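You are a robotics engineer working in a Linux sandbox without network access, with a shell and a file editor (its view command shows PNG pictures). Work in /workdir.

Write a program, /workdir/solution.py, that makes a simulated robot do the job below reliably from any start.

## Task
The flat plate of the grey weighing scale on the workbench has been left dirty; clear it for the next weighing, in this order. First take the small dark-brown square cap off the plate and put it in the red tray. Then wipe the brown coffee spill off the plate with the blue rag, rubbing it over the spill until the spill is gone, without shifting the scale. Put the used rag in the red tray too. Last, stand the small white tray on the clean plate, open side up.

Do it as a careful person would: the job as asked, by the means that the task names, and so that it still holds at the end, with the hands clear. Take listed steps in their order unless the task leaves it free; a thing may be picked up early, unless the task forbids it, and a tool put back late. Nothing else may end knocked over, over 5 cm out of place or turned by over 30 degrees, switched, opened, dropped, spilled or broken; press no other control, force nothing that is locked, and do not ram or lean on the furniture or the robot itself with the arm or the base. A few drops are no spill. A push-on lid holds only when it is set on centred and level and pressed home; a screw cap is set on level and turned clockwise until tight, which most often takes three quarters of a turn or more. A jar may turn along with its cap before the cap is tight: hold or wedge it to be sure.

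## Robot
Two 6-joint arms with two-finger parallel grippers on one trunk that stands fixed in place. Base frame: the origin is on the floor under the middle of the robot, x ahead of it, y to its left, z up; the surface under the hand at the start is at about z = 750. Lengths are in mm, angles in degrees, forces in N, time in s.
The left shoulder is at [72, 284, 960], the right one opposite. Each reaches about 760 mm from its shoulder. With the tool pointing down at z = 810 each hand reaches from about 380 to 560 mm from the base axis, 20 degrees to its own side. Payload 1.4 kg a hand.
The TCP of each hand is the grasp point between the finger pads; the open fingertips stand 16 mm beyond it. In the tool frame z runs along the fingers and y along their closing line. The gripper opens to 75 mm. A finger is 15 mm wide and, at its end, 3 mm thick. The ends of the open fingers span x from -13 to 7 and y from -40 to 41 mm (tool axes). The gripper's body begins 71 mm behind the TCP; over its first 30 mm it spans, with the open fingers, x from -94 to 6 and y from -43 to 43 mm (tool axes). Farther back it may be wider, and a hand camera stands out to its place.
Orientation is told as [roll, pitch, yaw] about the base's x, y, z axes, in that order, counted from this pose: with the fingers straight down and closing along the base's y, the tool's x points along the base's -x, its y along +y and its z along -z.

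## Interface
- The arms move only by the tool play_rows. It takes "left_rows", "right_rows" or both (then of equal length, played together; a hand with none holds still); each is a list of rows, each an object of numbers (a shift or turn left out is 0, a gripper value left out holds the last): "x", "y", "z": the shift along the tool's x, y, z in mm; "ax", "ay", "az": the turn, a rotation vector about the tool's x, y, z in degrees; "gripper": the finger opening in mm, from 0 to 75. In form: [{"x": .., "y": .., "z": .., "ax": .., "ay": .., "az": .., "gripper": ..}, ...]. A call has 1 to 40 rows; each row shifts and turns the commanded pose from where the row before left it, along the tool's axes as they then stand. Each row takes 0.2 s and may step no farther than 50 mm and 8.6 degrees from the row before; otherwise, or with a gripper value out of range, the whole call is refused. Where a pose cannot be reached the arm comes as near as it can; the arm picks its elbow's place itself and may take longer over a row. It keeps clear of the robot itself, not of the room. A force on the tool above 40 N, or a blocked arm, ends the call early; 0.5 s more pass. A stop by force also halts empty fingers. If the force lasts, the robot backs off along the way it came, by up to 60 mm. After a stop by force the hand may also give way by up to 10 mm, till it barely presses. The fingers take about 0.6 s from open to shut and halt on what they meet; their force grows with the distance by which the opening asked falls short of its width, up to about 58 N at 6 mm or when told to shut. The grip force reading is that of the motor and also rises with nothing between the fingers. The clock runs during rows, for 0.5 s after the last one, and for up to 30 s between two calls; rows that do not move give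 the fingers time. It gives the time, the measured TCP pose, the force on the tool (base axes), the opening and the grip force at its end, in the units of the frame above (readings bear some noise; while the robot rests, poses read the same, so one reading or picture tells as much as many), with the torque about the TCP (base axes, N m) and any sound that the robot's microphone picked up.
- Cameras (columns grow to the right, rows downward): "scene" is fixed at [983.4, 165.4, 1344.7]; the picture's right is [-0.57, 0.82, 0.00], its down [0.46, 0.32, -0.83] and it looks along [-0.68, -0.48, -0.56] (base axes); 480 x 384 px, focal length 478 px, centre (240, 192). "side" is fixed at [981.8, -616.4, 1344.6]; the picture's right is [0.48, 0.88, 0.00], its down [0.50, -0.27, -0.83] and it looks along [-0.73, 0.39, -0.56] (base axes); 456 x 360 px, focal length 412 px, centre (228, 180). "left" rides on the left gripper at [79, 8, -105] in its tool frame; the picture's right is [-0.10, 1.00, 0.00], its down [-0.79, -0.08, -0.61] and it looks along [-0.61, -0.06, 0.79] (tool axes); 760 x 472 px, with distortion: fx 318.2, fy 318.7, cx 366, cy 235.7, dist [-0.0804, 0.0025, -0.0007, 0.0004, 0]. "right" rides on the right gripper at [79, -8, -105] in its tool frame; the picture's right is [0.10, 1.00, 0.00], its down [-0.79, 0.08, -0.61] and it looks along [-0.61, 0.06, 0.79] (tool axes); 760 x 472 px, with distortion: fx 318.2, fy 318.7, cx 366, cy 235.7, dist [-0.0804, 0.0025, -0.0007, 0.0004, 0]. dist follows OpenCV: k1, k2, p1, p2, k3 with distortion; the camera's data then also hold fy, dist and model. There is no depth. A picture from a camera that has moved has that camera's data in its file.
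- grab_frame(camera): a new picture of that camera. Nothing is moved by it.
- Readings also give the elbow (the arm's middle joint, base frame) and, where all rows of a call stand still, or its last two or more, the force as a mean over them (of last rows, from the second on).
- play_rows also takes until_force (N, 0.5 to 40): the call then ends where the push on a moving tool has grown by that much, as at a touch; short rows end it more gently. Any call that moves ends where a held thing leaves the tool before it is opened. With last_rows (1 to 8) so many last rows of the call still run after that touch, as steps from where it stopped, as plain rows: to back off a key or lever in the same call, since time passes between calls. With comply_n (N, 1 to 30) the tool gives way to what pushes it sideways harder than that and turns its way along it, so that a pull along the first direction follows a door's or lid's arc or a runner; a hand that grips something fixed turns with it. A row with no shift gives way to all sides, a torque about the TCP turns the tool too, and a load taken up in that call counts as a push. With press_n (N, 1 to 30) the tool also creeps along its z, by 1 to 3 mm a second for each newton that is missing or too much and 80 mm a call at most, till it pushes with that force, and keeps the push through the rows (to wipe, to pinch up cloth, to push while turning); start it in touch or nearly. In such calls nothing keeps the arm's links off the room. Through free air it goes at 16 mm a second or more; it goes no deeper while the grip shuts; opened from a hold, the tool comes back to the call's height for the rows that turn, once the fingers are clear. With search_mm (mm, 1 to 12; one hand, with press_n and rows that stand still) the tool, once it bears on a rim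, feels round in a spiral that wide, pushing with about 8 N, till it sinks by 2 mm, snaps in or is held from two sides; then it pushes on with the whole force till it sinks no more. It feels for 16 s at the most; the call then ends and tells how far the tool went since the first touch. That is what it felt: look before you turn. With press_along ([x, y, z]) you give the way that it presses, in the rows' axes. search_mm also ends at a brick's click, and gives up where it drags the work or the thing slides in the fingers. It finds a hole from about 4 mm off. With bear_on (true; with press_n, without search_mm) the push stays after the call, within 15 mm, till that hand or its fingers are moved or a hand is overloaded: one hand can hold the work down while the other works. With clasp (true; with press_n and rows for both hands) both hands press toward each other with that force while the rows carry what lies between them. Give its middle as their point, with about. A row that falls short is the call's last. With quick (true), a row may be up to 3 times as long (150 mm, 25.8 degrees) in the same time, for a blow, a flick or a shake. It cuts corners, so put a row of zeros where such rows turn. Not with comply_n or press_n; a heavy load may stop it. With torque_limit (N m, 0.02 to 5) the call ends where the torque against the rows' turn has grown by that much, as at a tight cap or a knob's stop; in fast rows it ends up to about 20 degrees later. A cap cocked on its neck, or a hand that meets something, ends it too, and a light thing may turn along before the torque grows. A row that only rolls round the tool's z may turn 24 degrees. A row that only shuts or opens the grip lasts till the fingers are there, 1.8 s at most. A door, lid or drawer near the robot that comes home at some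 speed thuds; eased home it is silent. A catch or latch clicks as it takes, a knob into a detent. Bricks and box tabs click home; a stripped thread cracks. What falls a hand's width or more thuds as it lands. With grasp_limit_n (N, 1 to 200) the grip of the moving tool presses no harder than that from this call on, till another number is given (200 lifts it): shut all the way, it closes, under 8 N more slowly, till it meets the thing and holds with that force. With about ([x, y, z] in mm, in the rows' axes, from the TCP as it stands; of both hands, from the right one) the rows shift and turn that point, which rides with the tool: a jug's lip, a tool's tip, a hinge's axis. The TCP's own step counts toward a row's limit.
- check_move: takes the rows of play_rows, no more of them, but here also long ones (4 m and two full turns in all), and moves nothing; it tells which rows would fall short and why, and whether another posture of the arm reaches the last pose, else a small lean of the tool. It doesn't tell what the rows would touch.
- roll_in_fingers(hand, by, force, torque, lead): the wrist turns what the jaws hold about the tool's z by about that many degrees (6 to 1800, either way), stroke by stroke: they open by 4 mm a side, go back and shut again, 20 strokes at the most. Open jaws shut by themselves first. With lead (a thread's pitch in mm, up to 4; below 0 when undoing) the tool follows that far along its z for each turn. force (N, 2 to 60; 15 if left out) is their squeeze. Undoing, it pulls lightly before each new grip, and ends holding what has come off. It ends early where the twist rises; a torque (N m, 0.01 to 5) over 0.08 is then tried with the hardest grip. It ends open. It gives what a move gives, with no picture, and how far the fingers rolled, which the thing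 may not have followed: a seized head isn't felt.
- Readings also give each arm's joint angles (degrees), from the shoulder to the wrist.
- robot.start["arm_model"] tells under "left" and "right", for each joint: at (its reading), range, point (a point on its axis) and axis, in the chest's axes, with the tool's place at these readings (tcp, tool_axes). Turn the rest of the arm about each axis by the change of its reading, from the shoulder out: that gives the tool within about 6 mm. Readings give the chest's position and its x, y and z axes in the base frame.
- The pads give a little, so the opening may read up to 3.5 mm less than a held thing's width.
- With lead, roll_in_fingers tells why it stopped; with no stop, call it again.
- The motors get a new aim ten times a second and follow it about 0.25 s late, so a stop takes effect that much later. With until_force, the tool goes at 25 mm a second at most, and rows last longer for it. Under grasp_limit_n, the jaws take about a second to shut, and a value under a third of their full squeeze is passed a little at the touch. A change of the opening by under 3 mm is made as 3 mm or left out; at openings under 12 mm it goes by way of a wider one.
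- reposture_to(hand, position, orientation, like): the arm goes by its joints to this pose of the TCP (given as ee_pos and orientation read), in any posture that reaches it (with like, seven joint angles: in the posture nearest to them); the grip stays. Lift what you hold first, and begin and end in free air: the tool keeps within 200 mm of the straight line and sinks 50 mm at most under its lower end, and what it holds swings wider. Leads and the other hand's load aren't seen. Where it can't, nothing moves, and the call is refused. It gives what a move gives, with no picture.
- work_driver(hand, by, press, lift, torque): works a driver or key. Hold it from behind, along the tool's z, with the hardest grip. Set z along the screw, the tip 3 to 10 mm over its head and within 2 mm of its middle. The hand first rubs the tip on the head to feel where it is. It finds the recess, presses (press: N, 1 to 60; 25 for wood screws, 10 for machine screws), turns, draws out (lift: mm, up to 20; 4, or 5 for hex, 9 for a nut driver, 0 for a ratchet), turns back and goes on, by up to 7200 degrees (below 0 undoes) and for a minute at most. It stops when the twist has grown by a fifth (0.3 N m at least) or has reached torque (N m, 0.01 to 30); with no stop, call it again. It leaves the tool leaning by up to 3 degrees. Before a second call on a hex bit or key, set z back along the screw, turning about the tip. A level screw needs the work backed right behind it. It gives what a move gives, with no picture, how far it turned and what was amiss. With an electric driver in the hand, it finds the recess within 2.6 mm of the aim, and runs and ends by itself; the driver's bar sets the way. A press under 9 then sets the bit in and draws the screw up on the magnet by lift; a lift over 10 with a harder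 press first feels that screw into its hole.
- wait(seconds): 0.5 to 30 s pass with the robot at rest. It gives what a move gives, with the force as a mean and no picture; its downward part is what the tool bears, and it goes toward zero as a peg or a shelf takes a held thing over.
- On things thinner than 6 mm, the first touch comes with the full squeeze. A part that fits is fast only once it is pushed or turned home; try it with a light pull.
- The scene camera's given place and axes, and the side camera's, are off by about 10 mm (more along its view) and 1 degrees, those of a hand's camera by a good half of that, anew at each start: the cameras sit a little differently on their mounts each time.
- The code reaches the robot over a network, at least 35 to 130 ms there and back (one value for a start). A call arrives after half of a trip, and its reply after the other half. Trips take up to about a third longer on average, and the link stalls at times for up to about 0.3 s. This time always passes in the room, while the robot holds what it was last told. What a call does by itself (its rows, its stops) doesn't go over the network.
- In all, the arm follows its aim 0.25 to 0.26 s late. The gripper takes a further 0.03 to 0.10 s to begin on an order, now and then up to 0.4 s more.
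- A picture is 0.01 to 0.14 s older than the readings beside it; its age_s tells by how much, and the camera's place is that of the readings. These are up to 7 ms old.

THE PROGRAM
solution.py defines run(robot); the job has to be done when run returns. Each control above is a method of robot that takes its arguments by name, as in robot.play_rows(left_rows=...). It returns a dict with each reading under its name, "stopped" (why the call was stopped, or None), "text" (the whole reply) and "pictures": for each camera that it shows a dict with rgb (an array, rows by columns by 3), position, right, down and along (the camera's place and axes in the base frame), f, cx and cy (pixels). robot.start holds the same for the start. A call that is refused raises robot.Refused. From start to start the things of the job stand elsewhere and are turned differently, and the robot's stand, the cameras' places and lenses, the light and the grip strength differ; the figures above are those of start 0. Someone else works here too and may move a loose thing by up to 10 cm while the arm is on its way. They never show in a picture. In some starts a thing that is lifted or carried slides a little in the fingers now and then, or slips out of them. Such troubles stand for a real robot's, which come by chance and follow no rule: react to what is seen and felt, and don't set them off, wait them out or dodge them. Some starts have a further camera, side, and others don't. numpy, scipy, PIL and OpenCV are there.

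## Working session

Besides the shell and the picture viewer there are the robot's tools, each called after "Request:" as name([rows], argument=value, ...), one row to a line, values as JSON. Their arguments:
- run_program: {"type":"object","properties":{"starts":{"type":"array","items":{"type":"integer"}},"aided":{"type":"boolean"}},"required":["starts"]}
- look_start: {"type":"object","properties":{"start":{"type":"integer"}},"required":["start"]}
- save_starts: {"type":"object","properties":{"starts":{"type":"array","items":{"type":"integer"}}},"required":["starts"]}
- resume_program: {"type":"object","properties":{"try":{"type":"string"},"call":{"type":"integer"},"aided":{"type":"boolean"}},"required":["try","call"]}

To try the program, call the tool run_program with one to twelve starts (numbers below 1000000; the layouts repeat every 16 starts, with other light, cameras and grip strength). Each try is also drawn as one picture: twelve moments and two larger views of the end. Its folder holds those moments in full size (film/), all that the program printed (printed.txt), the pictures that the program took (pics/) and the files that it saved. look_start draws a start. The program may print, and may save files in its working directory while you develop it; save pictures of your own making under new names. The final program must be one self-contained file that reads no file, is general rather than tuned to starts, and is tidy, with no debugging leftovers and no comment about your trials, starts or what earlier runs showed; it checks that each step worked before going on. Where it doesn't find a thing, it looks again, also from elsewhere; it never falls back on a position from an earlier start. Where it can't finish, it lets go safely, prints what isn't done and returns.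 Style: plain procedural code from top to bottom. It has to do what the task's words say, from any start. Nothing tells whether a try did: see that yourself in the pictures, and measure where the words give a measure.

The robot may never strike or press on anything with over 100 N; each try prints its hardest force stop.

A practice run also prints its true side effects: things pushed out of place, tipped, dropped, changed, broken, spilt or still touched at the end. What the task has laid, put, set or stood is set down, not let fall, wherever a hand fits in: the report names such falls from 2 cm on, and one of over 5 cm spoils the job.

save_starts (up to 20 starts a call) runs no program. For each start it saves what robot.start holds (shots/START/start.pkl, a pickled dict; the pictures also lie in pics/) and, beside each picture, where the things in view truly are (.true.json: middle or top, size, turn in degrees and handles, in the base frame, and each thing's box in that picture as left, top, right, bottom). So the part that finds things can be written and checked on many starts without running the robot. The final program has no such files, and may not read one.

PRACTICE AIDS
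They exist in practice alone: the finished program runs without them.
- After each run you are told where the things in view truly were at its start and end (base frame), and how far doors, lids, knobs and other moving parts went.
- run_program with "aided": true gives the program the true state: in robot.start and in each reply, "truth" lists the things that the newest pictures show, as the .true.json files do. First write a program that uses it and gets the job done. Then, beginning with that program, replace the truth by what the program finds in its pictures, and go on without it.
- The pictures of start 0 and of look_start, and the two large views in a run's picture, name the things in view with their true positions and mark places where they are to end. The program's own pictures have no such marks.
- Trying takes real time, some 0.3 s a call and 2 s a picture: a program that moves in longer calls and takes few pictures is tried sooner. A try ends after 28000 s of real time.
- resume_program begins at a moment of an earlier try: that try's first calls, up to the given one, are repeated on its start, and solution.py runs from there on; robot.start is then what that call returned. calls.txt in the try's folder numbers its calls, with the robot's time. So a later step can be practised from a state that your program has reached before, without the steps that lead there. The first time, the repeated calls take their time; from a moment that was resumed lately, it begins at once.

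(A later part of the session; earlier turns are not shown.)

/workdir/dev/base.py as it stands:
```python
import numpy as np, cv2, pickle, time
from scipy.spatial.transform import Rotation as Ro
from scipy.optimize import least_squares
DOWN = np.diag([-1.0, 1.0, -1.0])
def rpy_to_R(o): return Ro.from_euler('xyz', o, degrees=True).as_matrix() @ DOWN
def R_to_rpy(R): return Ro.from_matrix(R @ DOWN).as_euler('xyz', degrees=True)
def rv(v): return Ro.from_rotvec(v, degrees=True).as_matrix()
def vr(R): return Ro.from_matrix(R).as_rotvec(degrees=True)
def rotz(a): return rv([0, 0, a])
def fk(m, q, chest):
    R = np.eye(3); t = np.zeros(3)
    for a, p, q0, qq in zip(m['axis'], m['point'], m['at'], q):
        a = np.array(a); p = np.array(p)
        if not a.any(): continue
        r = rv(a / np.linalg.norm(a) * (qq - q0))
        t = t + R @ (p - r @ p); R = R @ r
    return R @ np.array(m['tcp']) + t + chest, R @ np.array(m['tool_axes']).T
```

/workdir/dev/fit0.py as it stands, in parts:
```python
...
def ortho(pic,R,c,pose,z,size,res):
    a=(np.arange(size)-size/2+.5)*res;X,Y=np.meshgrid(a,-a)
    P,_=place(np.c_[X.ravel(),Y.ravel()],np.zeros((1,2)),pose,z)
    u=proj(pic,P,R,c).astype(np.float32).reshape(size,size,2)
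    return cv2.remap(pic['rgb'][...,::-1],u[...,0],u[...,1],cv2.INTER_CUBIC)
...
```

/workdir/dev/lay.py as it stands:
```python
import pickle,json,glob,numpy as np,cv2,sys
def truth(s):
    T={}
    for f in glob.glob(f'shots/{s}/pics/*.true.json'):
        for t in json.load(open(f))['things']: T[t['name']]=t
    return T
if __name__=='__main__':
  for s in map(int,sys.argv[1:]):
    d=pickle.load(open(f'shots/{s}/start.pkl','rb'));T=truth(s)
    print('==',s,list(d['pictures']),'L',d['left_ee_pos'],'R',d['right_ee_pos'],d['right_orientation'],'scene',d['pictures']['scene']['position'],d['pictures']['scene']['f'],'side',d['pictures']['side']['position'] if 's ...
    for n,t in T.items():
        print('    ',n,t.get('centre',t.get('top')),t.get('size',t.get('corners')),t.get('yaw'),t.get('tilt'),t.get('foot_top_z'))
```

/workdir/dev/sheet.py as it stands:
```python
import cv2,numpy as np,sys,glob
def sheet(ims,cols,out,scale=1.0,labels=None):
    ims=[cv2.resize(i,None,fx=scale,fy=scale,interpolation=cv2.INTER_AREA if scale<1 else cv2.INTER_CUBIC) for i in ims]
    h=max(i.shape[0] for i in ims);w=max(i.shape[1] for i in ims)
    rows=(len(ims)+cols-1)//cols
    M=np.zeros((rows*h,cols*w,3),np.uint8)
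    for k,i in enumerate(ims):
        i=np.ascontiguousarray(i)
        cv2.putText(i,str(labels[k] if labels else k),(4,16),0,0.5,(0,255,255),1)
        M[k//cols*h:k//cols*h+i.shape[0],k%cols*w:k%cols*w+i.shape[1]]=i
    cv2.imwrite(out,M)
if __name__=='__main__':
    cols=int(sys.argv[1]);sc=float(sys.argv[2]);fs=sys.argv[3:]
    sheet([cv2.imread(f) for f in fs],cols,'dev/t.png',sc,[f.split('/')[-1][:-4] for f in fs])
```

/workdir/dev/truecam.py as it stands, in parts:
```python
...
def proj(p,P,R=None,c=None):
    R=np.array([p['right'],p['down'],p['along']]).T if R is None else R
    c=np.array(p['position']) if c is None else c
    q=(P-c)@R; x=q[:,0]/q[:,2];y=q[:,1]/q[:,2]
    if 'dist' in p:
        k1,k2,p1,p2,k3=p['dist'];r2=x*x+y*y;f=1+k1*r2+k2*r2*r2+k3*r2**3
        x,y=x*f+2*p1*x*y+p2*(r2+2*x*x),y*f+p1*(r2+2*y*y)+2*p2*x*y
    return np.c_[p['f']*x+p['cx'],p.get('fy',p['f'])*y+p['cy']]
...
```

```bash
cd /workdir && cat dev/fit1.py dev/fit2.py dev/tri.py; python3 dev/lay.py 0 1 2; python3 - <<'E'
import pickle,json
d=pickle.load(open('shots/0/start.pkl','rb'))
print(d.keys()); print(d['arm_model'])
p=d['pictures']['right']; print({k:v for k,v in p.items() if k!='rgb'})
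print(open('shots/0/pics/000_right.true.json').read()[:3000])
E
ls runs/006_start22 runs/006_start22/pics; cat runs/006_start22/log.txt | cut -c1-220
```

```text
from fit0 import *
np.set_printoptions(precision=1,suppress=True,linewidth=200)
PAR.update(db=24,sr=22)
out={}
for s in (0,7,11,22):
    d=pickle.load(open(f'runs/005_start{s}/log.pkl','rb'));T={t['name']:t for t in d['truth']}
    rng=np.random.default_rng(0);e=d['log'][1]
    best=max((fitcam(e['pic'],T,np.r_[rng.normal(0,3,3),0,0,0]) for k in range(20)),key=lambda r:r[2]);out[s]=[]
    for i,e in enumerate(d['log']):
        T.update({t['name']:t for t in e['truth']})
        v,(R,c),n,sd=max((fitcam(e['pic'],T,best[0]+np.r_[rng.normal(0,1,3)*(k>0),0,0,0]) for k in range(4)),key=lambda r:r[2])
        out[s].append(dict(v=v,R=R,c=c,n=n,sd=sd,r=e['r'],T=dict(T),pic=e['pic']))
        if s in(0,11):print(s,i,np.array(e['r']['right_joint angles']),v,n,sd[[0,1,3,4,5]])
    out[s]=dict(fits=out[s],model=d['model'])
pickle.dump(out,open('dev/fits.pkl','wb'))
for key,vals in dict(sr=(18,20,22,24),rr=(8,10,12,14,16),wr=(6,8,10,12)).items():
    print(key,[(x,sum(fitcam(f['pic'],f['T'],f['v'],(3,3),{**PAR,key:x})[2] for s in out for f in out[s]['fits'][2:14])) for x in vals])
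from fit0 import *
np.set_printoptions(precision=1,suppress=True,linewidth=200)
PAR.update(db=24,sr=20,wr=12,rr=12)
D=pickle.load(open('dev/fits.pkl','rb'))
J=[0,1,3,4,5,6]
for s in D:
    m=D[s]['model']['right'];Fs=D[s]['fits'];chest=np.array([0,0,960.])
    obs=[]
    for f in Fs:
        if f['n']<60 or np.abs(f['v'][3:]).max()>35: continue
        pic=f['pic'];F=feats(pic['rgb']);P,u,n,wt=search(F,fingermask(pic['rgb']),pic,f['R'],f['c'],contours(f['T'],f['c']),2)
        obs.append((f,P,u,n,wt))
    def pose(f,x):
        q=np.array(f['r']['right_joint angles']);dq=np.zeros(7);dq[J]=x[:6]
        p0,R0=fk(m,q,chest)
        reach=(np.hypot(p0[0]-60,p0[1]+300)-350)/300
        dq[1]+=x[12]*reach;dq[3]+=x[13]*reach
        p1,R1=fk(m,q+dq,chest)
        pic=f['pic'];Rc=np.array([pic['right'],pic['down'],pic['along']]).T;c=np.array(pic['position'])
        Rm=R0.T@Rc@rv(x[6:9]);cm=R0.T@(c-p0)+x[9:12]
        return R1@Rm,p1+R1@cm,p1-p0
    for sag in (0.001,2):
        def res(x):
            o=[((proj(f['pic'],P,*pose(f,x)[:2])-u)*n).sum(1)*wt for f,P,u,n,wt in obs]
            return np.concatenate(o+[x[:6]/3,x[6:9]/.6,x[9:12]/5,x[12:]/sag])
        r=least_squares(res,np.zeros(14),loss='soft_l1');x=r.x
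        print(s,'dq',x[:6],'mount',x[6:9],x[9:12],'sag',x[12:],'med px',np.median(np.abs(r.fun)).round(2))
    if s in (0,11,7):
      for f,P,u,n,wt in obs:
        R,c,d=pose(f,x);tip=np.array([0,-15,140.])
        print('   ',np.array(f['r']['right_ee_pos']),'tcp err',d,'resid at tip',(f['c']+f['R']@tip)-(c+R@tip),'rot',vr(f['R']@R.T))
from fit0 import *
np.set_printoptions(precision=0,suppress=True)
def tri(obs):
    ps=[(pickle.load(open(f'shots/{s}/start.pkl','rb'))['pictures'][c],u,np.array([-50,0,0]) if s==2 else 0) for s,c,u in obs]
    r=least_squares(lambda X:np.concatenate([proj(p,(X+o)[None])[0]-u for p,u,o in ps]),[400,-300,800.]);return r.x,r.fun
print('board',tri([(11,'scene',(229,310)),(13,'scene',(90,252)),(2,'side',(133,252)),(0,'side',(355,308)),(6,'scene',(320,351))]))
print('beam fr top',tri([(11,'scene',(160,146)),(6,'scene',(163,153)),(0,'side',(131,155)),(5,'side',(194,264))]))
print('beam fr bot',tri([(11,'scene',(160,167)),(6,'scene',(166,173)),(0,'side',(133,177)),(5,'side',(194,277))]))
print('beam br top',tri([(6,'scene',(148,106)),(0,'side',(108,116)),(5,'side',(88,302))]))
print('press corner top',tri([(11,'scene',(135,194)),(6,'scene',(153,207)),(0,'side',(125,207)),(5,'side',(262,278))]))
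== 0 ['scene', 'right', 'left', 'side'] L [270.9, -38.6, 978.4] R [259.6, -362.5, 1026.2] [0.6, 0.4, 0.4] scene [ 983.4  165.4 1344.7] 477.5 side [ 981.8 -616.4 1344.6]
     square bottle cap [412.0, -303.0, 781.0] [31.0, 27.0, 26.0] 47.0 0 [768.0, 794.0]
     reject tray [270.0, -235.0, 767.0] [150.0, 110.0, 35.0] -180.0 0 [750.0, 785.0]
     cleaning rag [258.0, -388.0, 751.0] [[181.0, -466.0, 753.0], [338.0, -463.0, 751.0], [337.0, -306.0, 751.0], [180.0, -309.0, 751.0]] None None None
     weighing tray [663.0, -336.0, 760.0] [125.0, 80.0, 20.0] -138.0 0 [750.0, 770.0]
     kitchen scale pan [450.0, -338.0, 768.0] [146.0, 140.0] -180.0 None None
     staking pin [139.0, -535.0, 796.0] None None None None
     kitchen scale tare button [395.0, -234.0, 769.0] None None None None
     kitchen scale [450.0, -320.0, 759.0] [170.0, 220.0, 18.0] -180.0 0 [750.0, 768.0]
     right press trigger [73.0, -498.0, 785.0] None None None None
== 1 ['scene', 'right', 'left', 'side'] L [307.7, 389.2, 975.3] R [272.0, 29.0, 978.3] [0.1, -0.5, 0.2] scene [   7.7  870.  1438. ] 446.0 side [ 704.5  112.2 1436.9]
     square bottle cap [205.0, 300.0, 781.0] [31.0, 27.0, 26.0] 61.0 0 [768.0, 794.0]
     reject tray [247.0, 124.0, 767.0] [150.0, 110.0, 35.0] -48.0 0 [750.0, 785.0]
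     cleaning rag [375.0, 245.0, 751.0] [[485.0, 245.0, 753.0], [371.0, 354.0, 751.0], [261.0, 242.0, 751.0], [374.0, 134.0, 751.0]] None None None
     weighing tray [55.0, 501.0, 760.0] [125.0, 80.0, 20.0] -7.0 0 [750.0, 770.0]
     kitchen scale pan [204.0, 345.0, 768.0] [146.0, 140.0] -45.0 None None
     kitchen scale [191.0, 332.0, 759.0] [170.0, 220.0, 18.0] -45.0 0 [750.0, 768.0]
     kitchen scale tare button [169.0, 233.0, 769.0] None None None None
     middle press air lever [145.0, 614.0, 794.0] None None None None
     wand stem [514.0, 631.0, 763.0] [18.0, 18.0, 54.0] 39.0 90 [751.0, 774.0]
     parts tray [488.0, 615.0, 762.0] [200.0, 150.0, 25.0] -48.0 0 [750.0, 775.0]
     right press trigger [583.0, 192.0, 785.0] None None None None
     hex key [375.0, 714.0, 752.0] [95.0, 36.0, 5.0] 35.0 0 [750.0, 755.0]
     tip tray [661.0, 541.0, 757.0] [140.0, 90.0, 14.0] 45.0 0 [750.0, 764.0]
== 2 ['scene', 'right', 'left', 'side'] L [270.6, -30.9, 978.9] R [227.7, -321.0, 975.1] [0.2, 0.0, 0.6] scene [ 825.  -382.6 1607. ] 389.6 side [1192.2  221.2 1619.3]
     square bottle cap [365.0, -314.0, 781.0] [31.0, 27.0, 26.0] -4.0 0 [768.0, 794.0]
     reject tray [220.0, -235.0, 767.0] [150.0, 110.0, 35.0] -180.0 0 [750.0, 785.0]
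     cleaning rag [208.0, -388.0, 751.0] [[131.0, -466.0, 753.0], [288.0, -463.0, 751.0], [287.0, -306.0, 751.0], [130.0, -309.0, 751.0]] None None None
     weighing tray [620.0, -405.0, 760.0] [125.0, 80.0, 20.0] 49.0 0 [750.0, 770.0]
     kitchen scale pan [400.0, -338.0, 768.0] [146.0, 140.0] -180.0 None None
     kitchen scale tare button [345.0, -234.0, 769.0] None None None None
     kitchen scale [400.0, -320.0, 759.0] [170.0, 220.0, 18.0] -180.0 0 [750.0, 768.0]
     staking pin [89.0, -535.0, 796.0] None None None None
     right press trigger [23.0, -498.0, 785.0] None None None None
dict_keys(['stopped', 'text', 'time_s', 'left_ee_pos', 'left_orientation', 'left_contact_force', 'left_wrist_torque', 'left_finger_gap', 'left_grip_force', 'left_joint angles', 'left_elbow', 'right_ee_pos', 'right_orientation', 'right_contact_force', 'right_wrist_torque', 'right_finger_gap', 'right_grip_force', 'right_joint angles', 'right_elbow', 'chest position', 'chest axes', 'pictures', 'arm_model'])
{'left': {'at': [53.15, 35.66, 0.0, 57.92, 85.96, 90.3, 52.89], 'range': [[-148.0, 173.0], [-88.0, 118.0], [0.0, 0.0], [2.0, 175.0], [-88.0, 88.0], [2.0, 178.0], [-118.0, 118.0]], 'point': [[60.0, 300.0, -40.9], [72.0, 284.0, 0.0], [72.0, 284.0, 0.0], [164.3, 160.8, 214.5], [313.2, -37.8, 259.0], [337.3, -69.9, 185.4], [313.9, -38.4, 149.7]], 'axis': [[0.0, 0.0, -1.0], [0.8002, 0.5998, 0.0], [0.0, 0.0, 0.0], [0.8002, 0.5998, 0.0], [0.8002, 0.5998, 0.0], [0.5998, -0.8001, 0.0078], [-0.0089, 0.0032, 1.0]], 'slides': [False, False, False, False, False, False, False], 'tcp': [271.0, -38.6, 18.4], 'tool_axes': [[-1.0, 0.0045, -0.0089], [0.0045, 1.0, -0.0031], [0.0089, -0.0032, -1.0]]}, 'right': {'at': [-14.61, -3.19, 0.0, 97.24, 86.54, 89.5, -15.0], 'range': [[-148.0, 173.0], [-88.0, 118.0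], [0.0, 0.0], [2.0, 175.0], [-88.0, 88.0], [2.0, 178.0], [-118.0, 118.0]], 'point': [[60.0, -300.0, -40.9], [79.4, -305.0, 0.0], [79.4, -305.0, 0.0], [65.1, -301.3, 263.6], [305.7, -364.0, 306.1], [343.2, -373.8, 231.7], [304.7, -363.5, 196.9]], 'axis': [[0.0, 0.0, 1.0], [0.2523, 0.9677, 0.0], [0.0, 0.0, 0.0], [0.2523, 0.9677, 0.0], [0.2523, 0.9677, 0.0], [-0.9676, 0.2523, 0.0104], [-0.0078, 0.0111, -0.9999]], 'slides': [False, False, False, False, False, False, False], 'tcp': [259.7, -362.3, 66.2], 'tool_axes': [[-0.9999, -0.0068, 0.0077], [-0.0067, 0.9999, 0.0111], [-0.0078, 0.0111, -0.9999]]}}
{'position': array([ 181.3, -371.8, 1131.9]), 'right': array([-0.1032,  0.9946,  0.0136]), 'down': array([0.7925, 0.074 , 0.6054]), 'along': array([ 0.6011,  0.0733, -0.7958]), 'f': 318.2, 'cx': 366.0, 'cy': 235.7, 'fy': 318.7, 'dist': array([-0.0804,  0.0025, -0.0007,  0.0004,  0.    ]), 'model': 'radial', 'age_s': 0.04}
{"time_s": 0.0, "things": [{"name": "square bottle cap", "centre": [412.0, -303.0, 781.0], "size": [31.0, 27.0, 26.0], "yaw": 47.0, "tilt": 0, "foot_top_z": [768.0, 794.0], "box": [395, 184, 427, 220]}, {"name": "reject tray", "centre": [270.0, -235.0, 767.0], "size": [150.0, 110.0, 35.0], "yaw": -180.0, "tilt": 0, "foot_top_z": [750.0, 785.0], "box": [427, 0, 584, 165]}, {"name": "cleaning rag", "centre": [258.0, -388.0, 751.0], "corners": [[181.0, -466.0, 753.0], [338.0, -463.0, 751.0], [337.0, -306.0, 751.0], [180.0, -309.0, 751.0]], "top_z": 753.0, "own_corners": [[337.0, -306.0, 751.0], [180.0, -309.0, 751.0], [181.0, -466.0, 753.0], [338.0, -463.0, 751.0]], "lies_open": 1.0, "box": [265, -37, 444, 137]}, {"name": "weighing tray", "centre": [663.0, -336.0, 760.0], "size": [125.0, 80.0, 20.0], "yaw": -138.0, "tilt": 0, "foot_top_z": [750.0, 770.0], "box":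 [332, 280, 404, 333]}, {"name": "kitchen scale pan", "top": [450.0, -338.0, 768.0], "size": [146.0, 140.0], "yaw": -180.0}, {"name": "staking pin", "centre": [139.0, -535.0, 796.0], "moves": "slides", "axis": [-1.0, 0.0, 0.0], "now": -0.0, "shut_open": [0.0, 6.0], "box": [157, -124, 183, -85]}, {"name": "kitchen scale tare button", "centre": [395.0, -234.0, 769.0], "handles": [[395.0, -234.0, 771.0]], "moves": "slides", "axis": [0.0, 0.0, -1.0], "now": -0.0, "shut_open": [0.0, 2.0], "box": [458, 183, 472, 196]}, {"name": "kitchen scale", "centre": [450.0, -320.0, 759.0], "size": [170.0, 220.0, 18.0], "yaw": -180.0, "tilt": 0, "foot_top_z": [750.0, 768.0], "box": [312, 155, 486, 265]}, {"name": "right press trigger", "centre": [73.0, -498.0, 785.0], "moves": "slides", "axis": [0.0, 0.0, -1.0], "now": -0.0, "shut_open": [0.0, 3.0]}]}
runs/006_start22:
calls.txt
film
film.png
log.txt
pics
printed.txt
solution.py

runs/006_start22/pics:
000_left.json
000_left.png
000_right.json
000_right.png
000_scene.json
000_scene.png
000_side.json
000_side.png
007_right.json
007_right.png
011_right.json
011_right.png
018_right.json
018_right.png
025_right.json
025_right.png
028_scene.json
028_scene.png
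029_right.json
029_right.png
031_scene.json
031_scene.png
032_right.json
032_right.png
034_scene.json
034_scene.png
035_side.json
035_side.png
036_right.json
036_right.png
038_scene.json
038_scene.png
039_right.json
039_right.png
042_scene.json
042_scene.png
043_right.json
043_right.png
045_scene.json
045_scene.png
046_right.json
046_right.png
049_scene.json
049_scene.png
050_right.json
050_right.png
052_scene.json
052_scene.png
053_side.json
053_side.png
054_right.json
054_right.png
060_scene.json
060_scene.png
061_right.json
061_right.png
063_scene.json
063_scene.png
064_side.json
064_side.png
065_right.json
065_right.png
068_scene.json
068_scene.png
069_right.json
069_right.png
071_scene.json
071_scene.png
072_right.json
072_right.png
077_scene.json
077_scene.png
078_side.json
078_side.png
079_right.json
079_right.png
   2.2 go [408.5, -294.4, 853.4] [0.1, 0.2, -43.7] F [-8.1, -0.3, 0.6] gap 75.0 0.0  
   3.0 fix [410.2, -292.0, 850.1] [-0.3, 0.2, -44.0] F [-7.0, -0.2, 0.2] gap 75.0 0.1  
   3.8 fix [412.2, -292.4, 851.2] [0.1, -0.1, -44.1] F [2.1, 1.0, -0.4] gap 75.0 0.1  
   5.7 go [415.4, -293.1, 795.8] [0.6, -0.8, -44.1] F [-0.1, -0.7, 1.5] gap 75.0 0.0  
   6.6 fix [411.0, -292.6, 792.5] [0.0, -0.1, -44.0] F [-4.0, 0.2, 1.3] gap 75.0 0.0  
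       {'name': 'square bottle cap', 'centre': [411.0, -293.0, 781.0], 'yaw': 136.0, 'tilt': 0, 'foot_top_z': [768.0, 794.0]}
       {'name': 'reject tray', 'centre': [270.0, -235.0, 767.0], 'yaw': -180.0, 'tilt': 0, 'foot_top_z': [750.0, 785.0]}
       {'name': 'cleaning rag', 'centre': [258.0, -388.0, 751.0], 'corners': [[181.0, -466.0, 753.0], [338.0, -463.0, 751.0], [337.0, -306.0, 751.0], [180.0, -309.0, 751.0]], 'top_z': 753.0, 'lies_open': 1.0}
       {'name': 'kitchen scale', 'centre': [450.0, -320.0, 759.0], 'yaw': -180.0, 'tilt': 0, 'foot_top_z': [750.0, 768.0]}
  11.0 close [409.8, -292.8, 792.0] [-0.2, 0.1, -44.1] F [-0.3, -0.1, 1.5] gap 26.8 17.2  
  12.7 go [407.3, -293.2, 841.8] [-1.1, 1.2, -44.1] F [-0.8, 0.0, -2.5] gap 26.8 17.5  
       {'name': 'square bottle cap', 'centre': [408.0, -294.0, 830.0], 'yaw': 137.0, 'tilt': 1, 'foot_top_z': [816.0, 843.0]}
       {'name': 'reject tray', 'centre': [270.0, -235.0, 767.0], 'yaw': -180.0, 'tilt': 0, 'foot_top_z': [750.0, 785.0]}
       {'name': 'cleaning rag', 'centre': [258.0, -388.0, 751.0], 'corners': [[181.0, -466.0, 753.0], [338.0, -463.0, 751.0], [337.0, -306.0, 751.0], [180.0, -309.0, 751.0]], 'top_z': 753.0, 'lies_open': 1.0}
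       {'name': 'kitchen scale', 'centre': [450.0, -320.0, 759.0], 'yaw': 180.0, 'tilt': 0, 'foot_top_z': [750.0, 768.0]}
  14.6 go [318.9, -235.1, 850.1] [0.2, -0.3, -0.2] F [4.5, 1.1, -0.9] gap 26.8 16.2  
  15.4 fix [313.5, -235.4, 846.1] [-0.3, -0.1, 0.2] F [3.9, 0.8, -0.6] gap 26.8 16.9  
  19.3 go [317.0, -234.8, 781.0] [-0.1, -0.6, 0.1] F [2.2, 0.5, -1.4] gap 26.8 17.3 stopped in row 16 (right hand): the force on the tool changed by as much as was asked; the commanded pose now lies on the row's line, as
  20.4 open [316.7, -234.6, 780.8] [-0.1, -0.6, 0.1] F [1.0, 0.0, 0.8] gap 49.8 0.0  
  22.2 go [312.0, -236.6, 851.5] [-0.1, 0.5, 0.0] F [1.3, 1.4, -2.4] gap 49.8 0.0  
       {'name': 'square bottle cap', 'centre': [320.0, -237.0, 767.0], 'yaw': -178.0, 'tilt': 0, 'foot_top_z': [754.0, 780.0]}
       {'name': 'reject tray', 'centre': [270.0, -235.0, 767.0], 'yaw': 180.0, 'tilt': 0, 'foot_top_z': [750.0, 785.0]}
       {'name': 'cleaning rag', 'centre': [258.0, -388.0, 751.0], 'corners': [[181.0, -466.0, 753.0], [338.0, -463.0, 751.0], [337.0, -306.0, 751.0], [180.0, -309.0, 751.0]], 'top_z': 753.0, 'lies_open': 1.0}
       {'name': 'kitchen scale', 'centre': [450.0, -320.0, 759.0], 'yaw': 180.0, 'tilt': 0, 'foot_top_z': [750.0, 768.0]}
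  24.1 go [259.5, -388.4, 853.4] [0.2, 0.2, -0.2] F [2.3, -0.7, 0.7] gap 59.7 0.2  
  25.3 go [262.3, -389.6, 789.3] [-0.3, -1.2, 0.0] F [-0.5, 0.9, 2.6] gap 59.7 0.0  
  26.1 fix [257.4, -386.8, 785.6] [0.0, -0.1, 0.0] F [0.7, -0.2, 1.1] gap 59.7 0.1  
  28.2 go [255.9, -385.9, 768.0] [0.3, 0.6, 0.1] F [1.5, -0.7, -0.4] gap 59.7 0.1 stopped in row 7 (right hand): the force on the tool changed by as much as was asked; the commanded pose now lies on the row's line, as fa
  29.4 press [256.9, -386.8, 766.8] [0.1, 0.2, 0.0] F [-0.9, 0.6, 5.6] gap 59.7 0.0  
       {'name': 'square bottle cap', 'centre': [320.0, -237.0, 767.0], 'yaw': -178.0, 'tilt': 0, 'foot_top_z': [754.0, 780.0]}
       {'name': 'reject tray', 'centre': [270.0, -235.0, 767.0], 'yaw': 180.0, 'tilt': 0, 'foot_top_z': [750.0, 785.0]}
       {'name': 'cleaning rag', 'centre': [257.0, -388.0, 751.0], 'corners': [[180.0, -466.0, 753.0], [337.0, -463.0, 751.0], [337.0, -306.0, 751.0], [180.0, -309.0, 751.0]], 'top_z': 753.0, 'lies_open': 1.0}
       {'name': 'kitchen scale', 'centre': [450.0, -320.0, 759.0], 'yaw': 180.0, 'tilt': 0, 'foot_top_z': [750.0, 768.0]}
  32.0 pinch [256.8, -387.3, 766.0] [-0.2, 0.4, 0.3] F [-1.3, -0.2, 8.1] gap 1.7 55.6  
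       {'name': 'square bottle cap', 'centre': [320.0, -237.0, 767.0], 'yaw': -178.0, 'tilt': 0, 'foot_top_z': [754.0, 780.0]}
       {'name': 'reject tray', 'centre': [270.0, -235.0, 767.0], 'yaw': 180.0, 'tilt': 0, 'foot_top_z': [750.0, 785.0]}
       {'name': 'cleaning rag', 'centre': [256.0, -376.0, 753.0], 'corners': [[192.0, -451.0, 753.0], [322.0, -453.0, 751.0], [337.0, -301.0, 751.0], [180.0, -303.0, 751.0]], 'top_z': 775.0, 'lies_open': 0.91}
       {'name': 'kitchen scale', 'centre': [450.0, -320.0, 759.0], 'yaw': 180.0, 'tilt': 0, 'foot_top_z': [750.0, 768.0]}
  33.8 go [253.7, -385.8, 821.0] [0.7, 0.8, 0.1] F [-0.6, 1.0, -3.1] gap 1.7 55.3  
       {'name': 'square bottle cap', 'centre': [320.0, -237.0, 767.0], 'yaw': -178.0, 'tilt': 0, 'foot_top_z': [754.0, 780.0]}
       {'name': 'reject tray', 'centre': [270.0, -235.0, 767.0], 'yaw': 180.0, 'tilt': 0, 'foot_top_z': [750.0, 785.0]}
       {'name': 'cleaning rag', 'centre': [255.0, -378.0, 776.0], 'corners': [[324.0, -420.0, 751.0], [340.0, -334.0, 751.0], [183.0, -328.0, 751.0], [175.0, -399.0, 800.0]], 'top_z': 814.0, 'lies_open': 0.54}
       {'name': 'kitchen scale', 'centre': [450.0, -320.0, 759.0], 'yaw': 180.0, 'tilt': 0, 'foot_top_z': [750.0, 768.0]}
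  36.2 go [259.0, -387.1, 931.0] [0.3, 0.0, 0.1] F [-2.4, 1.5, -2.6] gap 1.7 56.1  
       {'name': 'square bottle cap', 'centre': [320.0, -237.0, 767.0], 'yaw': -178.0, 'tilt': 0, 'foot_top_z': [754.0, 780.0]}
       {'name': 'reject tray', 'centre': [270.0, -235.0, 767.0], 'yaw': 180.0, 'tilt': 0, 'foot_top_z': [750.0, 785.0]}
       {'name': 'cleaning rag', 'centre': [260.0, -388.0, 877.0], 'corners': [[199.0, -424.0, 899.0], [321.0, -422.0, 900.0], [298.0, -358.0, 838.0], [201.0, -389.0, 822.0]], 'top_z': 923.0, 'lies_open': 0.24}
       {'name': 'kitchen scale', 'centre': [450.0, -320.0, 759.0], 'yaw': 180.0, 'tilt': 0, 'foot_top_z': [750.0, 768.0]}
  39.2 go [450.2, -355.6, 935.5] [-0.1, -1.0, -0.2] F [-10.2, 0.8, -2.5] gap 1.7 55.9  
       {'name': 'square bottle cap', 'centre': [320.0, -237.0, 767.0], 'yaw': -178.0, 'tilt': 0, 'foot_top_z': [754.0, 780.0]}
       {'name': 'reject tray', 'centre': [270.0, -235.0, 767.0], 'yaw': 180.0, 'tilt': 0, 'foot_top_z': [750.0, 785.0]}
       {'name': 'cleaning rag', 'centre': [451.0, -360.0, 883.0], 'corners': [[393.0, -397.0, 904.0], [509.0, -395.0, 905.0], [490.0, -327.0, 845.0], [394.0, -361.0, 827.0]], 'top_z': 929.0, 'lies_open': 0.23}
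       {'name': 'kitchen scale', 'centre': [450.0, -320.0, 759.0], 'yaw': 180.0, 'tilt': 0, 'foot_top_z': [750.0, 768.0]}
  41.9 go [451.9, -353.8, 810.3] [-0.2, -0.5, -0.1] F [-2.6, -0.1, 1.1] gap 1.7 56.3  
  42.7 fix [450.5, -353.2, 808.5] [-0.2, -0.1, 0.0] F [-3.1, 0.5, 1.4] gap 1.7 55.8  
       {'name': 'square bottle cap', 'centre': [320.0, -237.0, 767.0], 'yaw': -178.0, 'tilt': 0, 'foot_top_z': [754.0, 780.0]}
       {'name': 'reject tray', 'centre': [270.0, -235.0, 767.0], 'yaw': 180.0, 'tilt': 0, 'foot_top_z': [750.0, 785.0]}
       {'name': 'cleaning rag', 'centre': [452.0, -345.0, 781.0], 'corners': [[506.0, -397.0, 773.0], [533.0, -312.0, 772.0], [375.0, -322.0, 773.0], [390.0, -378.0, 779.0]], 'top_z': 808.0, 'lies_open': 0.43}
       {'name': 'kitchen scale', 'centre': [450.0, -320.0, 759.0], 'yaw': 180.0, 'tilt': 0, 'foot_top_z': [750.0, 768.0]}
  45.3 go [450.7, -353.7, 786.4] [-0.2, -0.1, 0.0] F [1.0, -0.1, 0.1] gap 1.7 55.7 stopped in row 9 (right hand): the force on the tool changed by as much as was asked; the commanded pose now lies on the row's line, as f
       {'name': 'square bottle cap', 'centre': [320.0, -237.0, 767.0], 'yaw': -178.0, 'tilt': 0, 'foot_top_z': [754.0, 780.0]}
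       {'name': 'reject tray', 'centre': [270.0, -235.0, 767.0], 'yaw': 180.0, 'tilt': 0, 'foot_top_z': [750.0, 785.0]}
       {'name': 'cleaning rag', 'centre': [452.0, -345.0, 774.0], 'corners': [[507.0, -395.0, 769.0], [534.0, -312.0, 775.0], [376.0, -323.0, 775.0], [384.0, -380.0, 778.0]], 'top_z': 788.0, 'lies_open': 0.44}
       {'name': 'kitchen scale', 'centre': [450.0, -320.0, 759.0], 'yaw': 180.0, 'tilt': 0, 'foot_top_z': [750.0, 768.0]}
  51.6 wipe [460.8, -347.6, 784.3] [0.1, -2.1, -0.1] F [5.9, 1.2, 9.2] gap 1.7 55.8  
       {'name': 'square bottle cap', 'centre': [320.0, -237.0, 767.0], 'yaw': -178.0, 'tilt': 0, 'foot_top_z': [754.0, 780.0]}
       {'name': 'reject tray', 'centre': [270.0, -235.0, 767.0], 'yaw': 180.0, 'tilt': 0, 'foot_top_z': [750.0, 785.0]}
       {'name': 'cleaning rag', 'centre': [462.0, -339.0, 773.0], 'corners': [[514.0, -392.0, 769.0], [545.0, -306.0, 777.0], [386.0, -310.0, 771.0], [400.0, -383.0, 773.0]], 'top_z': 788.0, 'lies_open': 0.45}
       {'name': 'kitchen scale', 'centre': [450.0, -320.0, 759.0], 'yaw': -180.0, 'tilt': 0, 'foot_top_z': [750.0, 768.0]}
  54.0 go [443.1, -355.2, 900.4] [-0.1, 3.0, -0.2] F [-0.9, 1.1, -2.6] gap 1.7 56.0  
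       {'name': 'square bottle cap', 'centre': [320.0, -237.0, 767.0], 'yaw': -178.0, 'tilt': 0, 'foot_top_z': [754.0, 780.0]}
       {'name': 'reject tray', 'centre': [270.0, -235.0, 767.0], 'yaw': 180.0, 'tilt': 0, 'foot_top_z': [750.0, 785.0]}
       {'name': 'cleaning rag', 'centre': [445.0, -359.0, 847.0], 'corners': [[405.0, -403.0, 865.0], [513.0, -382.0, 869.0], [481.0, -326.0, 809.0], [376.0, -360.0, 825.0]], 'top_z': 894.0, 'lies_open': 0.24}
       {'name': 'kitchen scale', 'centre': [450.0, -320.0, 759.0], 'yaw': 180.0, 'tilt': 0, 'foot_top_z': [750.0, 768.0]}
  56.4 go [454.8, -355.8, 821.2] [-0.3, -1.7, 0.1] F [-3.5, 0.9, 1.7] gap 1.7 55.6  
  57.2 fix [450.5, -353.3, 807.8] [0.0, -0.2, 0.3] F [0.1, -0.5, 3.5] gap 1.7 55.5  
  58.1 go [449.5, -353.6, 806.9] [0.0, 0.0, 0.3] F [0.2, -0.2, -0.6] gap 1.7 55.9 stopped in row 1 (right hand): the force on the tool changed by as much as was asked; the commanded pose now lies on the row's line, as fa
  63.9 wipe [459.9, -344.9, 785.0] [0.6, -1.6, 0.3] F [5.8, 1.8, 8.5] gap 1.7 55.8  
       {'name': 'square bottle cap', 'centre': [320.0, -237.0, 767.0], 'yaw': -178.0, 'tilt': 0, 'foot_top_z': [754.0, 780.0]}
       {'name': 'reject tray', 'centre': [270.0, -235.0, 767.0], 'yaw': 180.0, 'tilt': 0, 'foot_top_z': [750.0, 785.0]}
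       {'name': 'cleaning rag', 'centre': [455.0, -333.0, 774.0], 'corners': [[401.0, -383.0, 776.0], [513.0, -373.0, 771.0], [538.0, -304.0, 777.0], [381.0, -310.0, 777.0]], 'top_z': 788.0, 'lies_open': 0.42}
       {'name': 'kitchen scale', 'centre': [450.0, -320.0, 759.0], 'yaw': 180.0, 'tilt': 0, 'foot_top_z': [750.0, 768.0]}
  66.4 go [442.2, -356.1, 900.4] [0.2, 2.9, -0.3] F [-3.3, 1.2, -3.6] gap 1.7 56.0  
       {'name': 'square bottle cap', 'centre': [320.0, -237.0, 767.0], 'yaw': -178.0, 'tilt': 0, 'foot_top_z': [754.0, 780.0]}
       {'name': 'reject tray', 'centre': [270.0, -235.0, 767.0], 'yaw': 180.0, 'tilt': 0, 'foot_top_z': [750.0, 785.0]}
       {'name': 'cleaning rag', 'centre': [444.0, -359.0, 847.0], 'corners': [[399.0, -402.0, 865.0], [513.0, -381.0, 874.0], [480.0, -324.0, 810.0], [375.0, -356.0, 825.0]], 'top_z': 893.0, 'lies_open': 0.25}
       {'name': 'kitchen scale', 'centre': [450.0, -320.0, 759.0], 'yaw': 180.0, 'tilt': 0, 'foot_top_z': [750.0, 768.0]}
  69.5 go [273.3, -238.0, 940.5] [-0.3, -0.7, 0.5] F [4.5, -0.3, 1.5] gap 1.7 55.7  
  70.3 fix [268.9, -235.4, 937.5] [-0.4, 0.0, 0.0] F [2.2, 0.8, 0.9] gap 1.7 56.2  
       {'name': 'square bottle cap', 'centre': [320.0, -237.0, 767.0], 'yaw': -178.0, 'tilt': 0, 'foot_top_z': [754.0, 780.0]}
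       {'name': 'reject tray', 'centre': [270.0, -235.0, 767.0], 'yaw': 180.0, 'tilt': 0, 'foot_top_z': [750.0, 785.0]}
       {'name': 'cleaning rag', 'centre': [271.0, -242.0, 885.0], 'corners': [[220.0, -283.0, 902.0], [340.0, -263.0, 916.0], [309.0, -212.0, 847.0], [202.0, -237.0, 860.0]], 'top_z': 930.0, 'lies_open': 0.22}
       {'name': 'kitchen scale', 'centre': [450.0, -320.0, 759.0], 'yaw': 180.0, 'tilt': 0, 'foot_top_z': [750.0, 768.0]}
  74.4 go [270.9, -234.3, 790.1] [-0.4, -0.3, -0.1] F [0.0, -0.5, 2.5] gap 1.7 56.1  
       {'name': 'square bottle cap', 'centre': [320.0, -237.0, 767.0], 'yaw': -178.0, 'tilt': 0, 'foot_top_z': [754.0, 780.0]}
       {'name': 'reject tray', 'centre': [270.0, -235.0, 767.0], 'yaw': 180.0, 'tilt': 0, 'foot_top_z': [750.0, 785.0]}
       {'name': 'cleaning rag', 'centre': [273.0, -232.0, 769.0], 'corners': [[223.0, -279.0, 764.0], [338.0, -268.0, 762.0], [345.0, -195.0, 795.0], [199.0, -221.0, 764.0]], 'top_z': 795.0, 'lies_open': 0.42}
       {'name': 'kitchen scale', 'centre': [450.0, -320.0, 759.0], 'yaw': 180.0, 'tilt': 0, 'foot_top_z': [750.0, 768.0]}
  75.8 open [270.7, -234.3, 790.1] [-0.3, -0.2, -0.1] F [-1.1, -1.7, 1.9] gap 39.7 0.0  
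  78.5 go [267.8, -236.8, 930.3] [-0.5, 0.8, -0.4] F [-0.1, 0.9, -3.3] gap 39.7 0.1  
  79.9 go [300.0, -234.6, 970.8] [0.3, -0.7, -0.1] F [-4.8, -0.1, -2.1] gap 74.7 0.1  
       {'name': 'square bottle cap', 'centre': [320.0, -237.0, 767.0], 'yaw': -178.0, 'tilt': 0, 'foot_top_z': [754.0, 780.0]}
       {'name': 'reject tray', 'centre': [270.0, -235.0, 767.0], 'yaw': 180.0, 'tilt': 0, 'foot_top_z': [750.0, 785.0]}
       {'name': 'cleaning rag', 'centre': [272.0, -233.0, 768.0], 'corners': [[219.0, -279.0, 764.0], [338.0, -270.0, 759.0], [345.0, -198.0, 796.0], [199.0, -221.0, 764.0]], 'top_z': 796.0, 'lies_open': 0.43}
       {'name': 'kitchen scale', 'centre': [450.0, -320.0, 759.0], 'yaw': 180.0, 'tilt': 0, 'foot_top_z': [750.0, 768.0]}
```

View /workdir/start0/pics/000_scene.png

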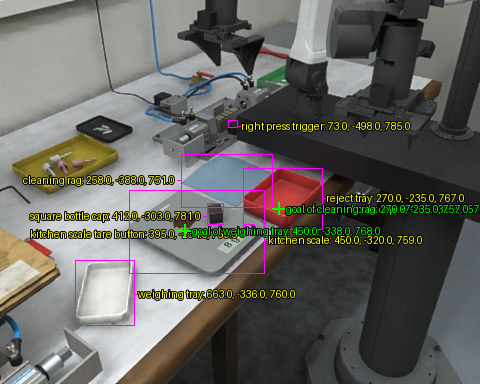

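View /workdir/shots/0/pics/000_right.png

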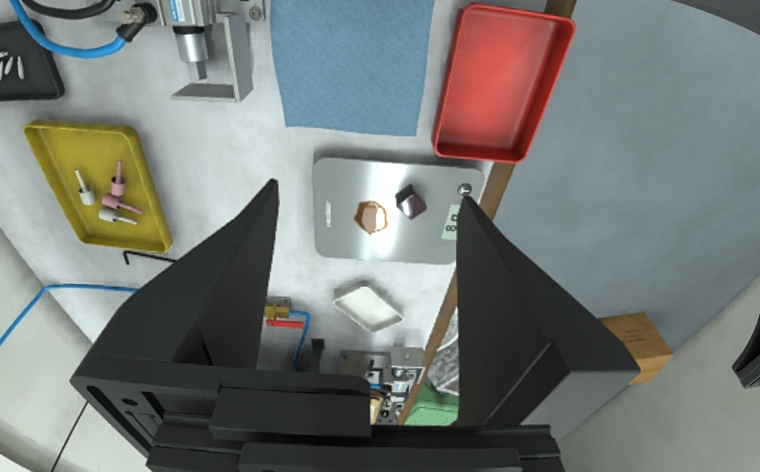

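```bash
cd /workdir && cat > dev/v1.py <<'E'
from fit0 import *
D=pickle.load(open('dev/fits.pkl','rb'))
for name,z,size,res,out in (('weighing tray',770,190,1.0,'dev/t.png'),('square bottle cap',794,160,.5,'dev/t2.png')):
    ims=[];lab=[]
    for s in D:
        k=0
        for i,f in enumerate(D[s]['fits']):
            t=f['T'][name]
            if f['n']<60: continue
            P=np.array([t['centre']]);q=(P-f['c'])@f['R']
            u=proj(f['pic'],P,f['R'],f['c'])[0]
            if q[0,2]<0 or not(40<u[0]<720 and 20<u[1]<380) or (u[1]>220 and not 280<u[0]<460):continue
            k+=1
            if k%2==0 and name!='weighing tray':continue
            ims.append(ortho(f['pic'],f['R'],f['c'],(*t['centre'][:2],t['yaw']),z,size,res));lab.append(f'{s}.{i}')
    print(len(ims))
    sheet(ims[:48],8 if size>170 else 9,out,labels=lab)
E
python3 dev/v1.py
```

```text
63
32
```

View /workdir/dev/t.png

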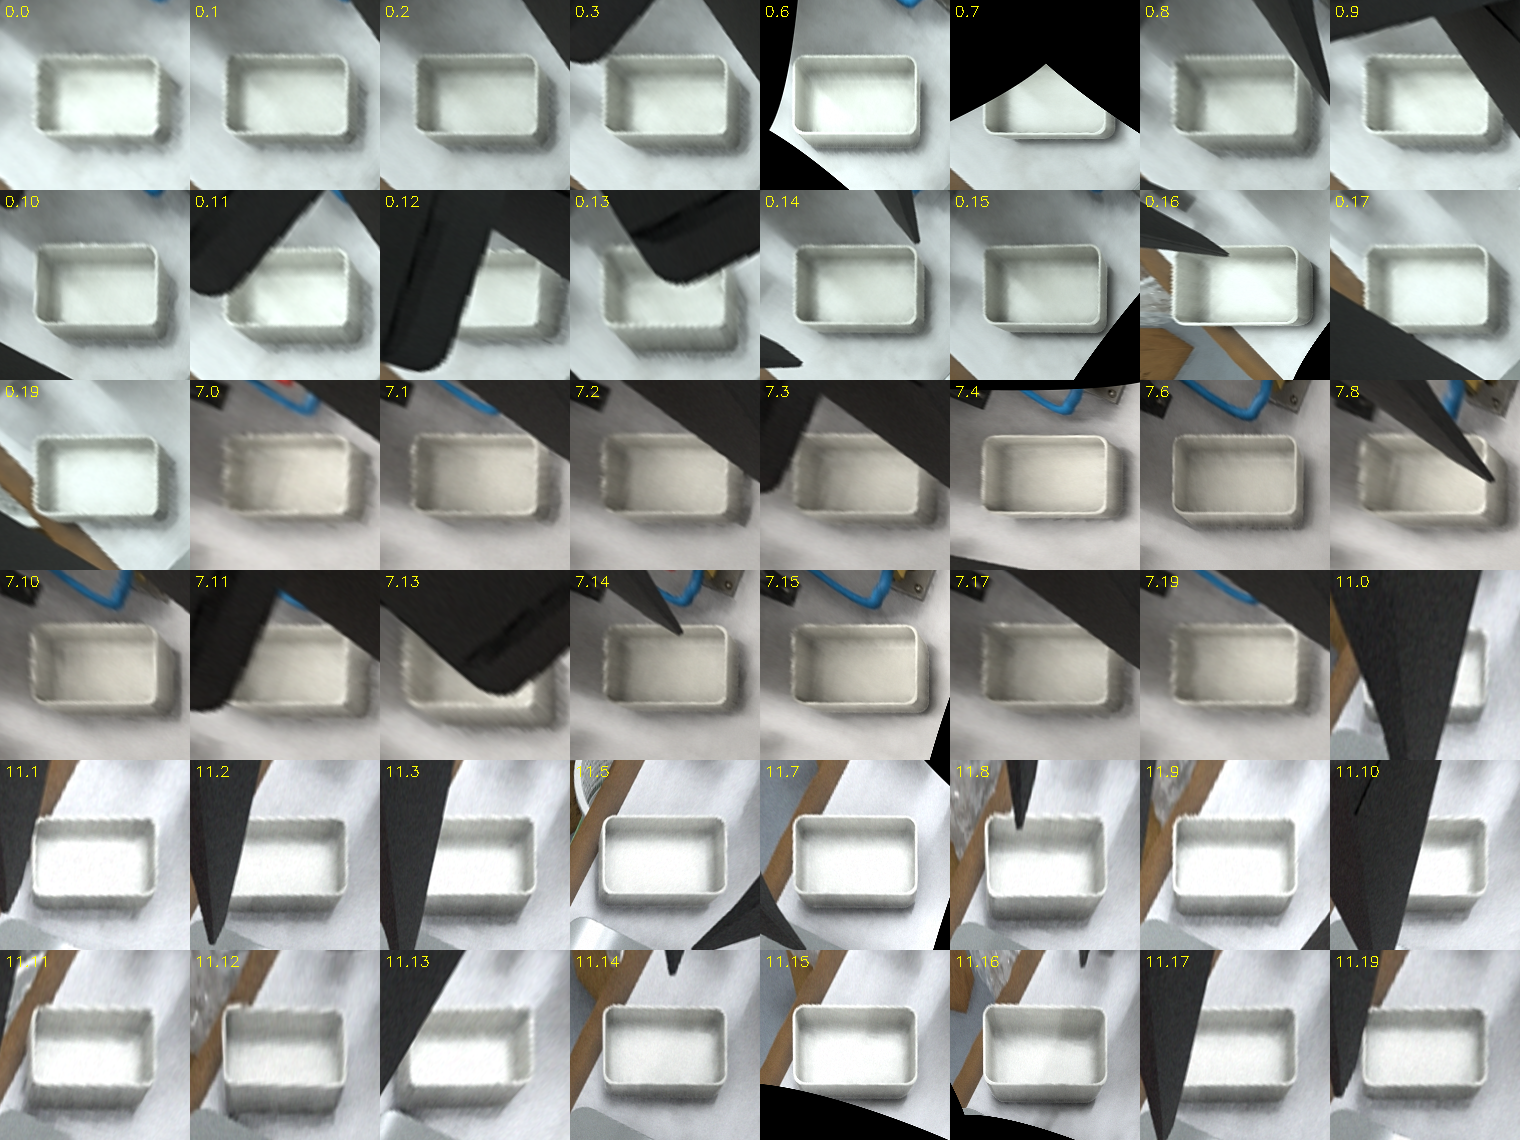

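View /workdir/dev/t2.png

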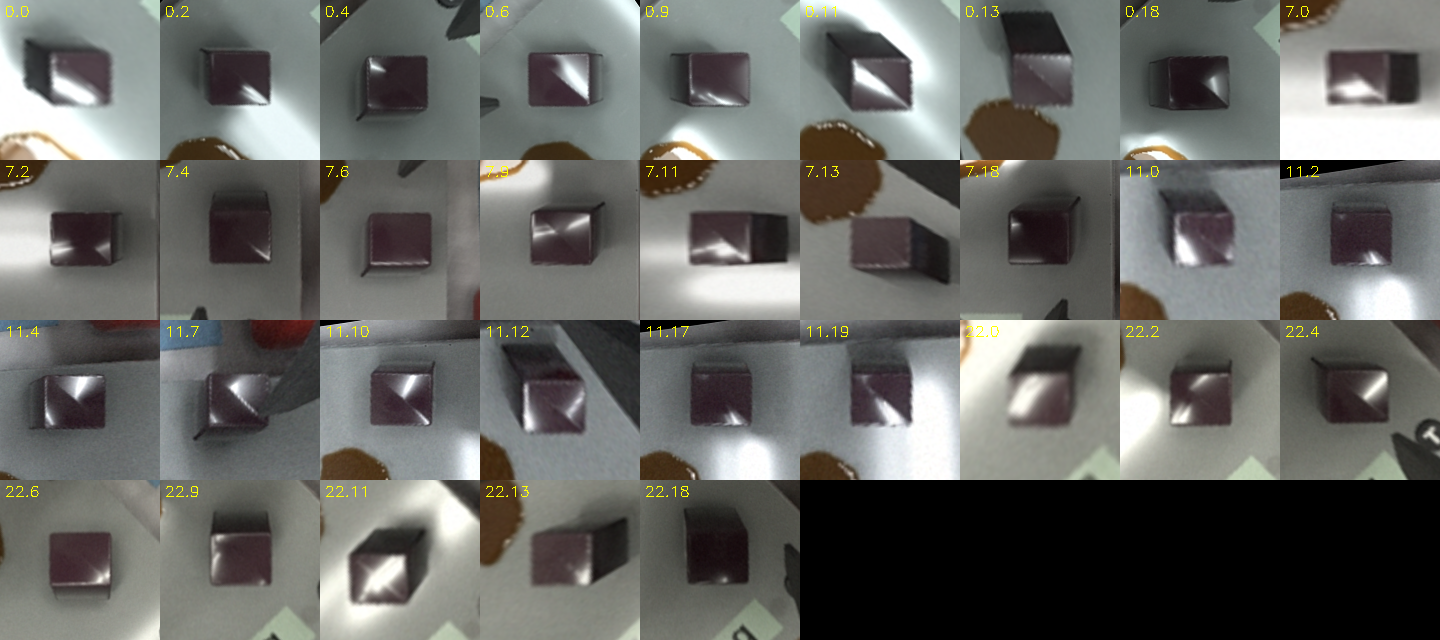

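```bash
cd /workdir && sed -i "s/(('weighing tray',770,190,1.0,'dev\/t.png'),('square bottle cap',794,160,.5,'dev\/t2.png'))/(('reject tray',785,210,1.0,'dev\/t.png'),('kitchen scale',768,210,1.35,'dev\/t2.png'))/; s/if k%2==0 and name!='weighing tray':continue/if k%3!=1 and name!='reject tray':continue/; s/ims\[:48\],8 if size>170 else 9/ims[:21],7/" dev/v1.py && python3 dev/v1.py
```

```text
25
23
```

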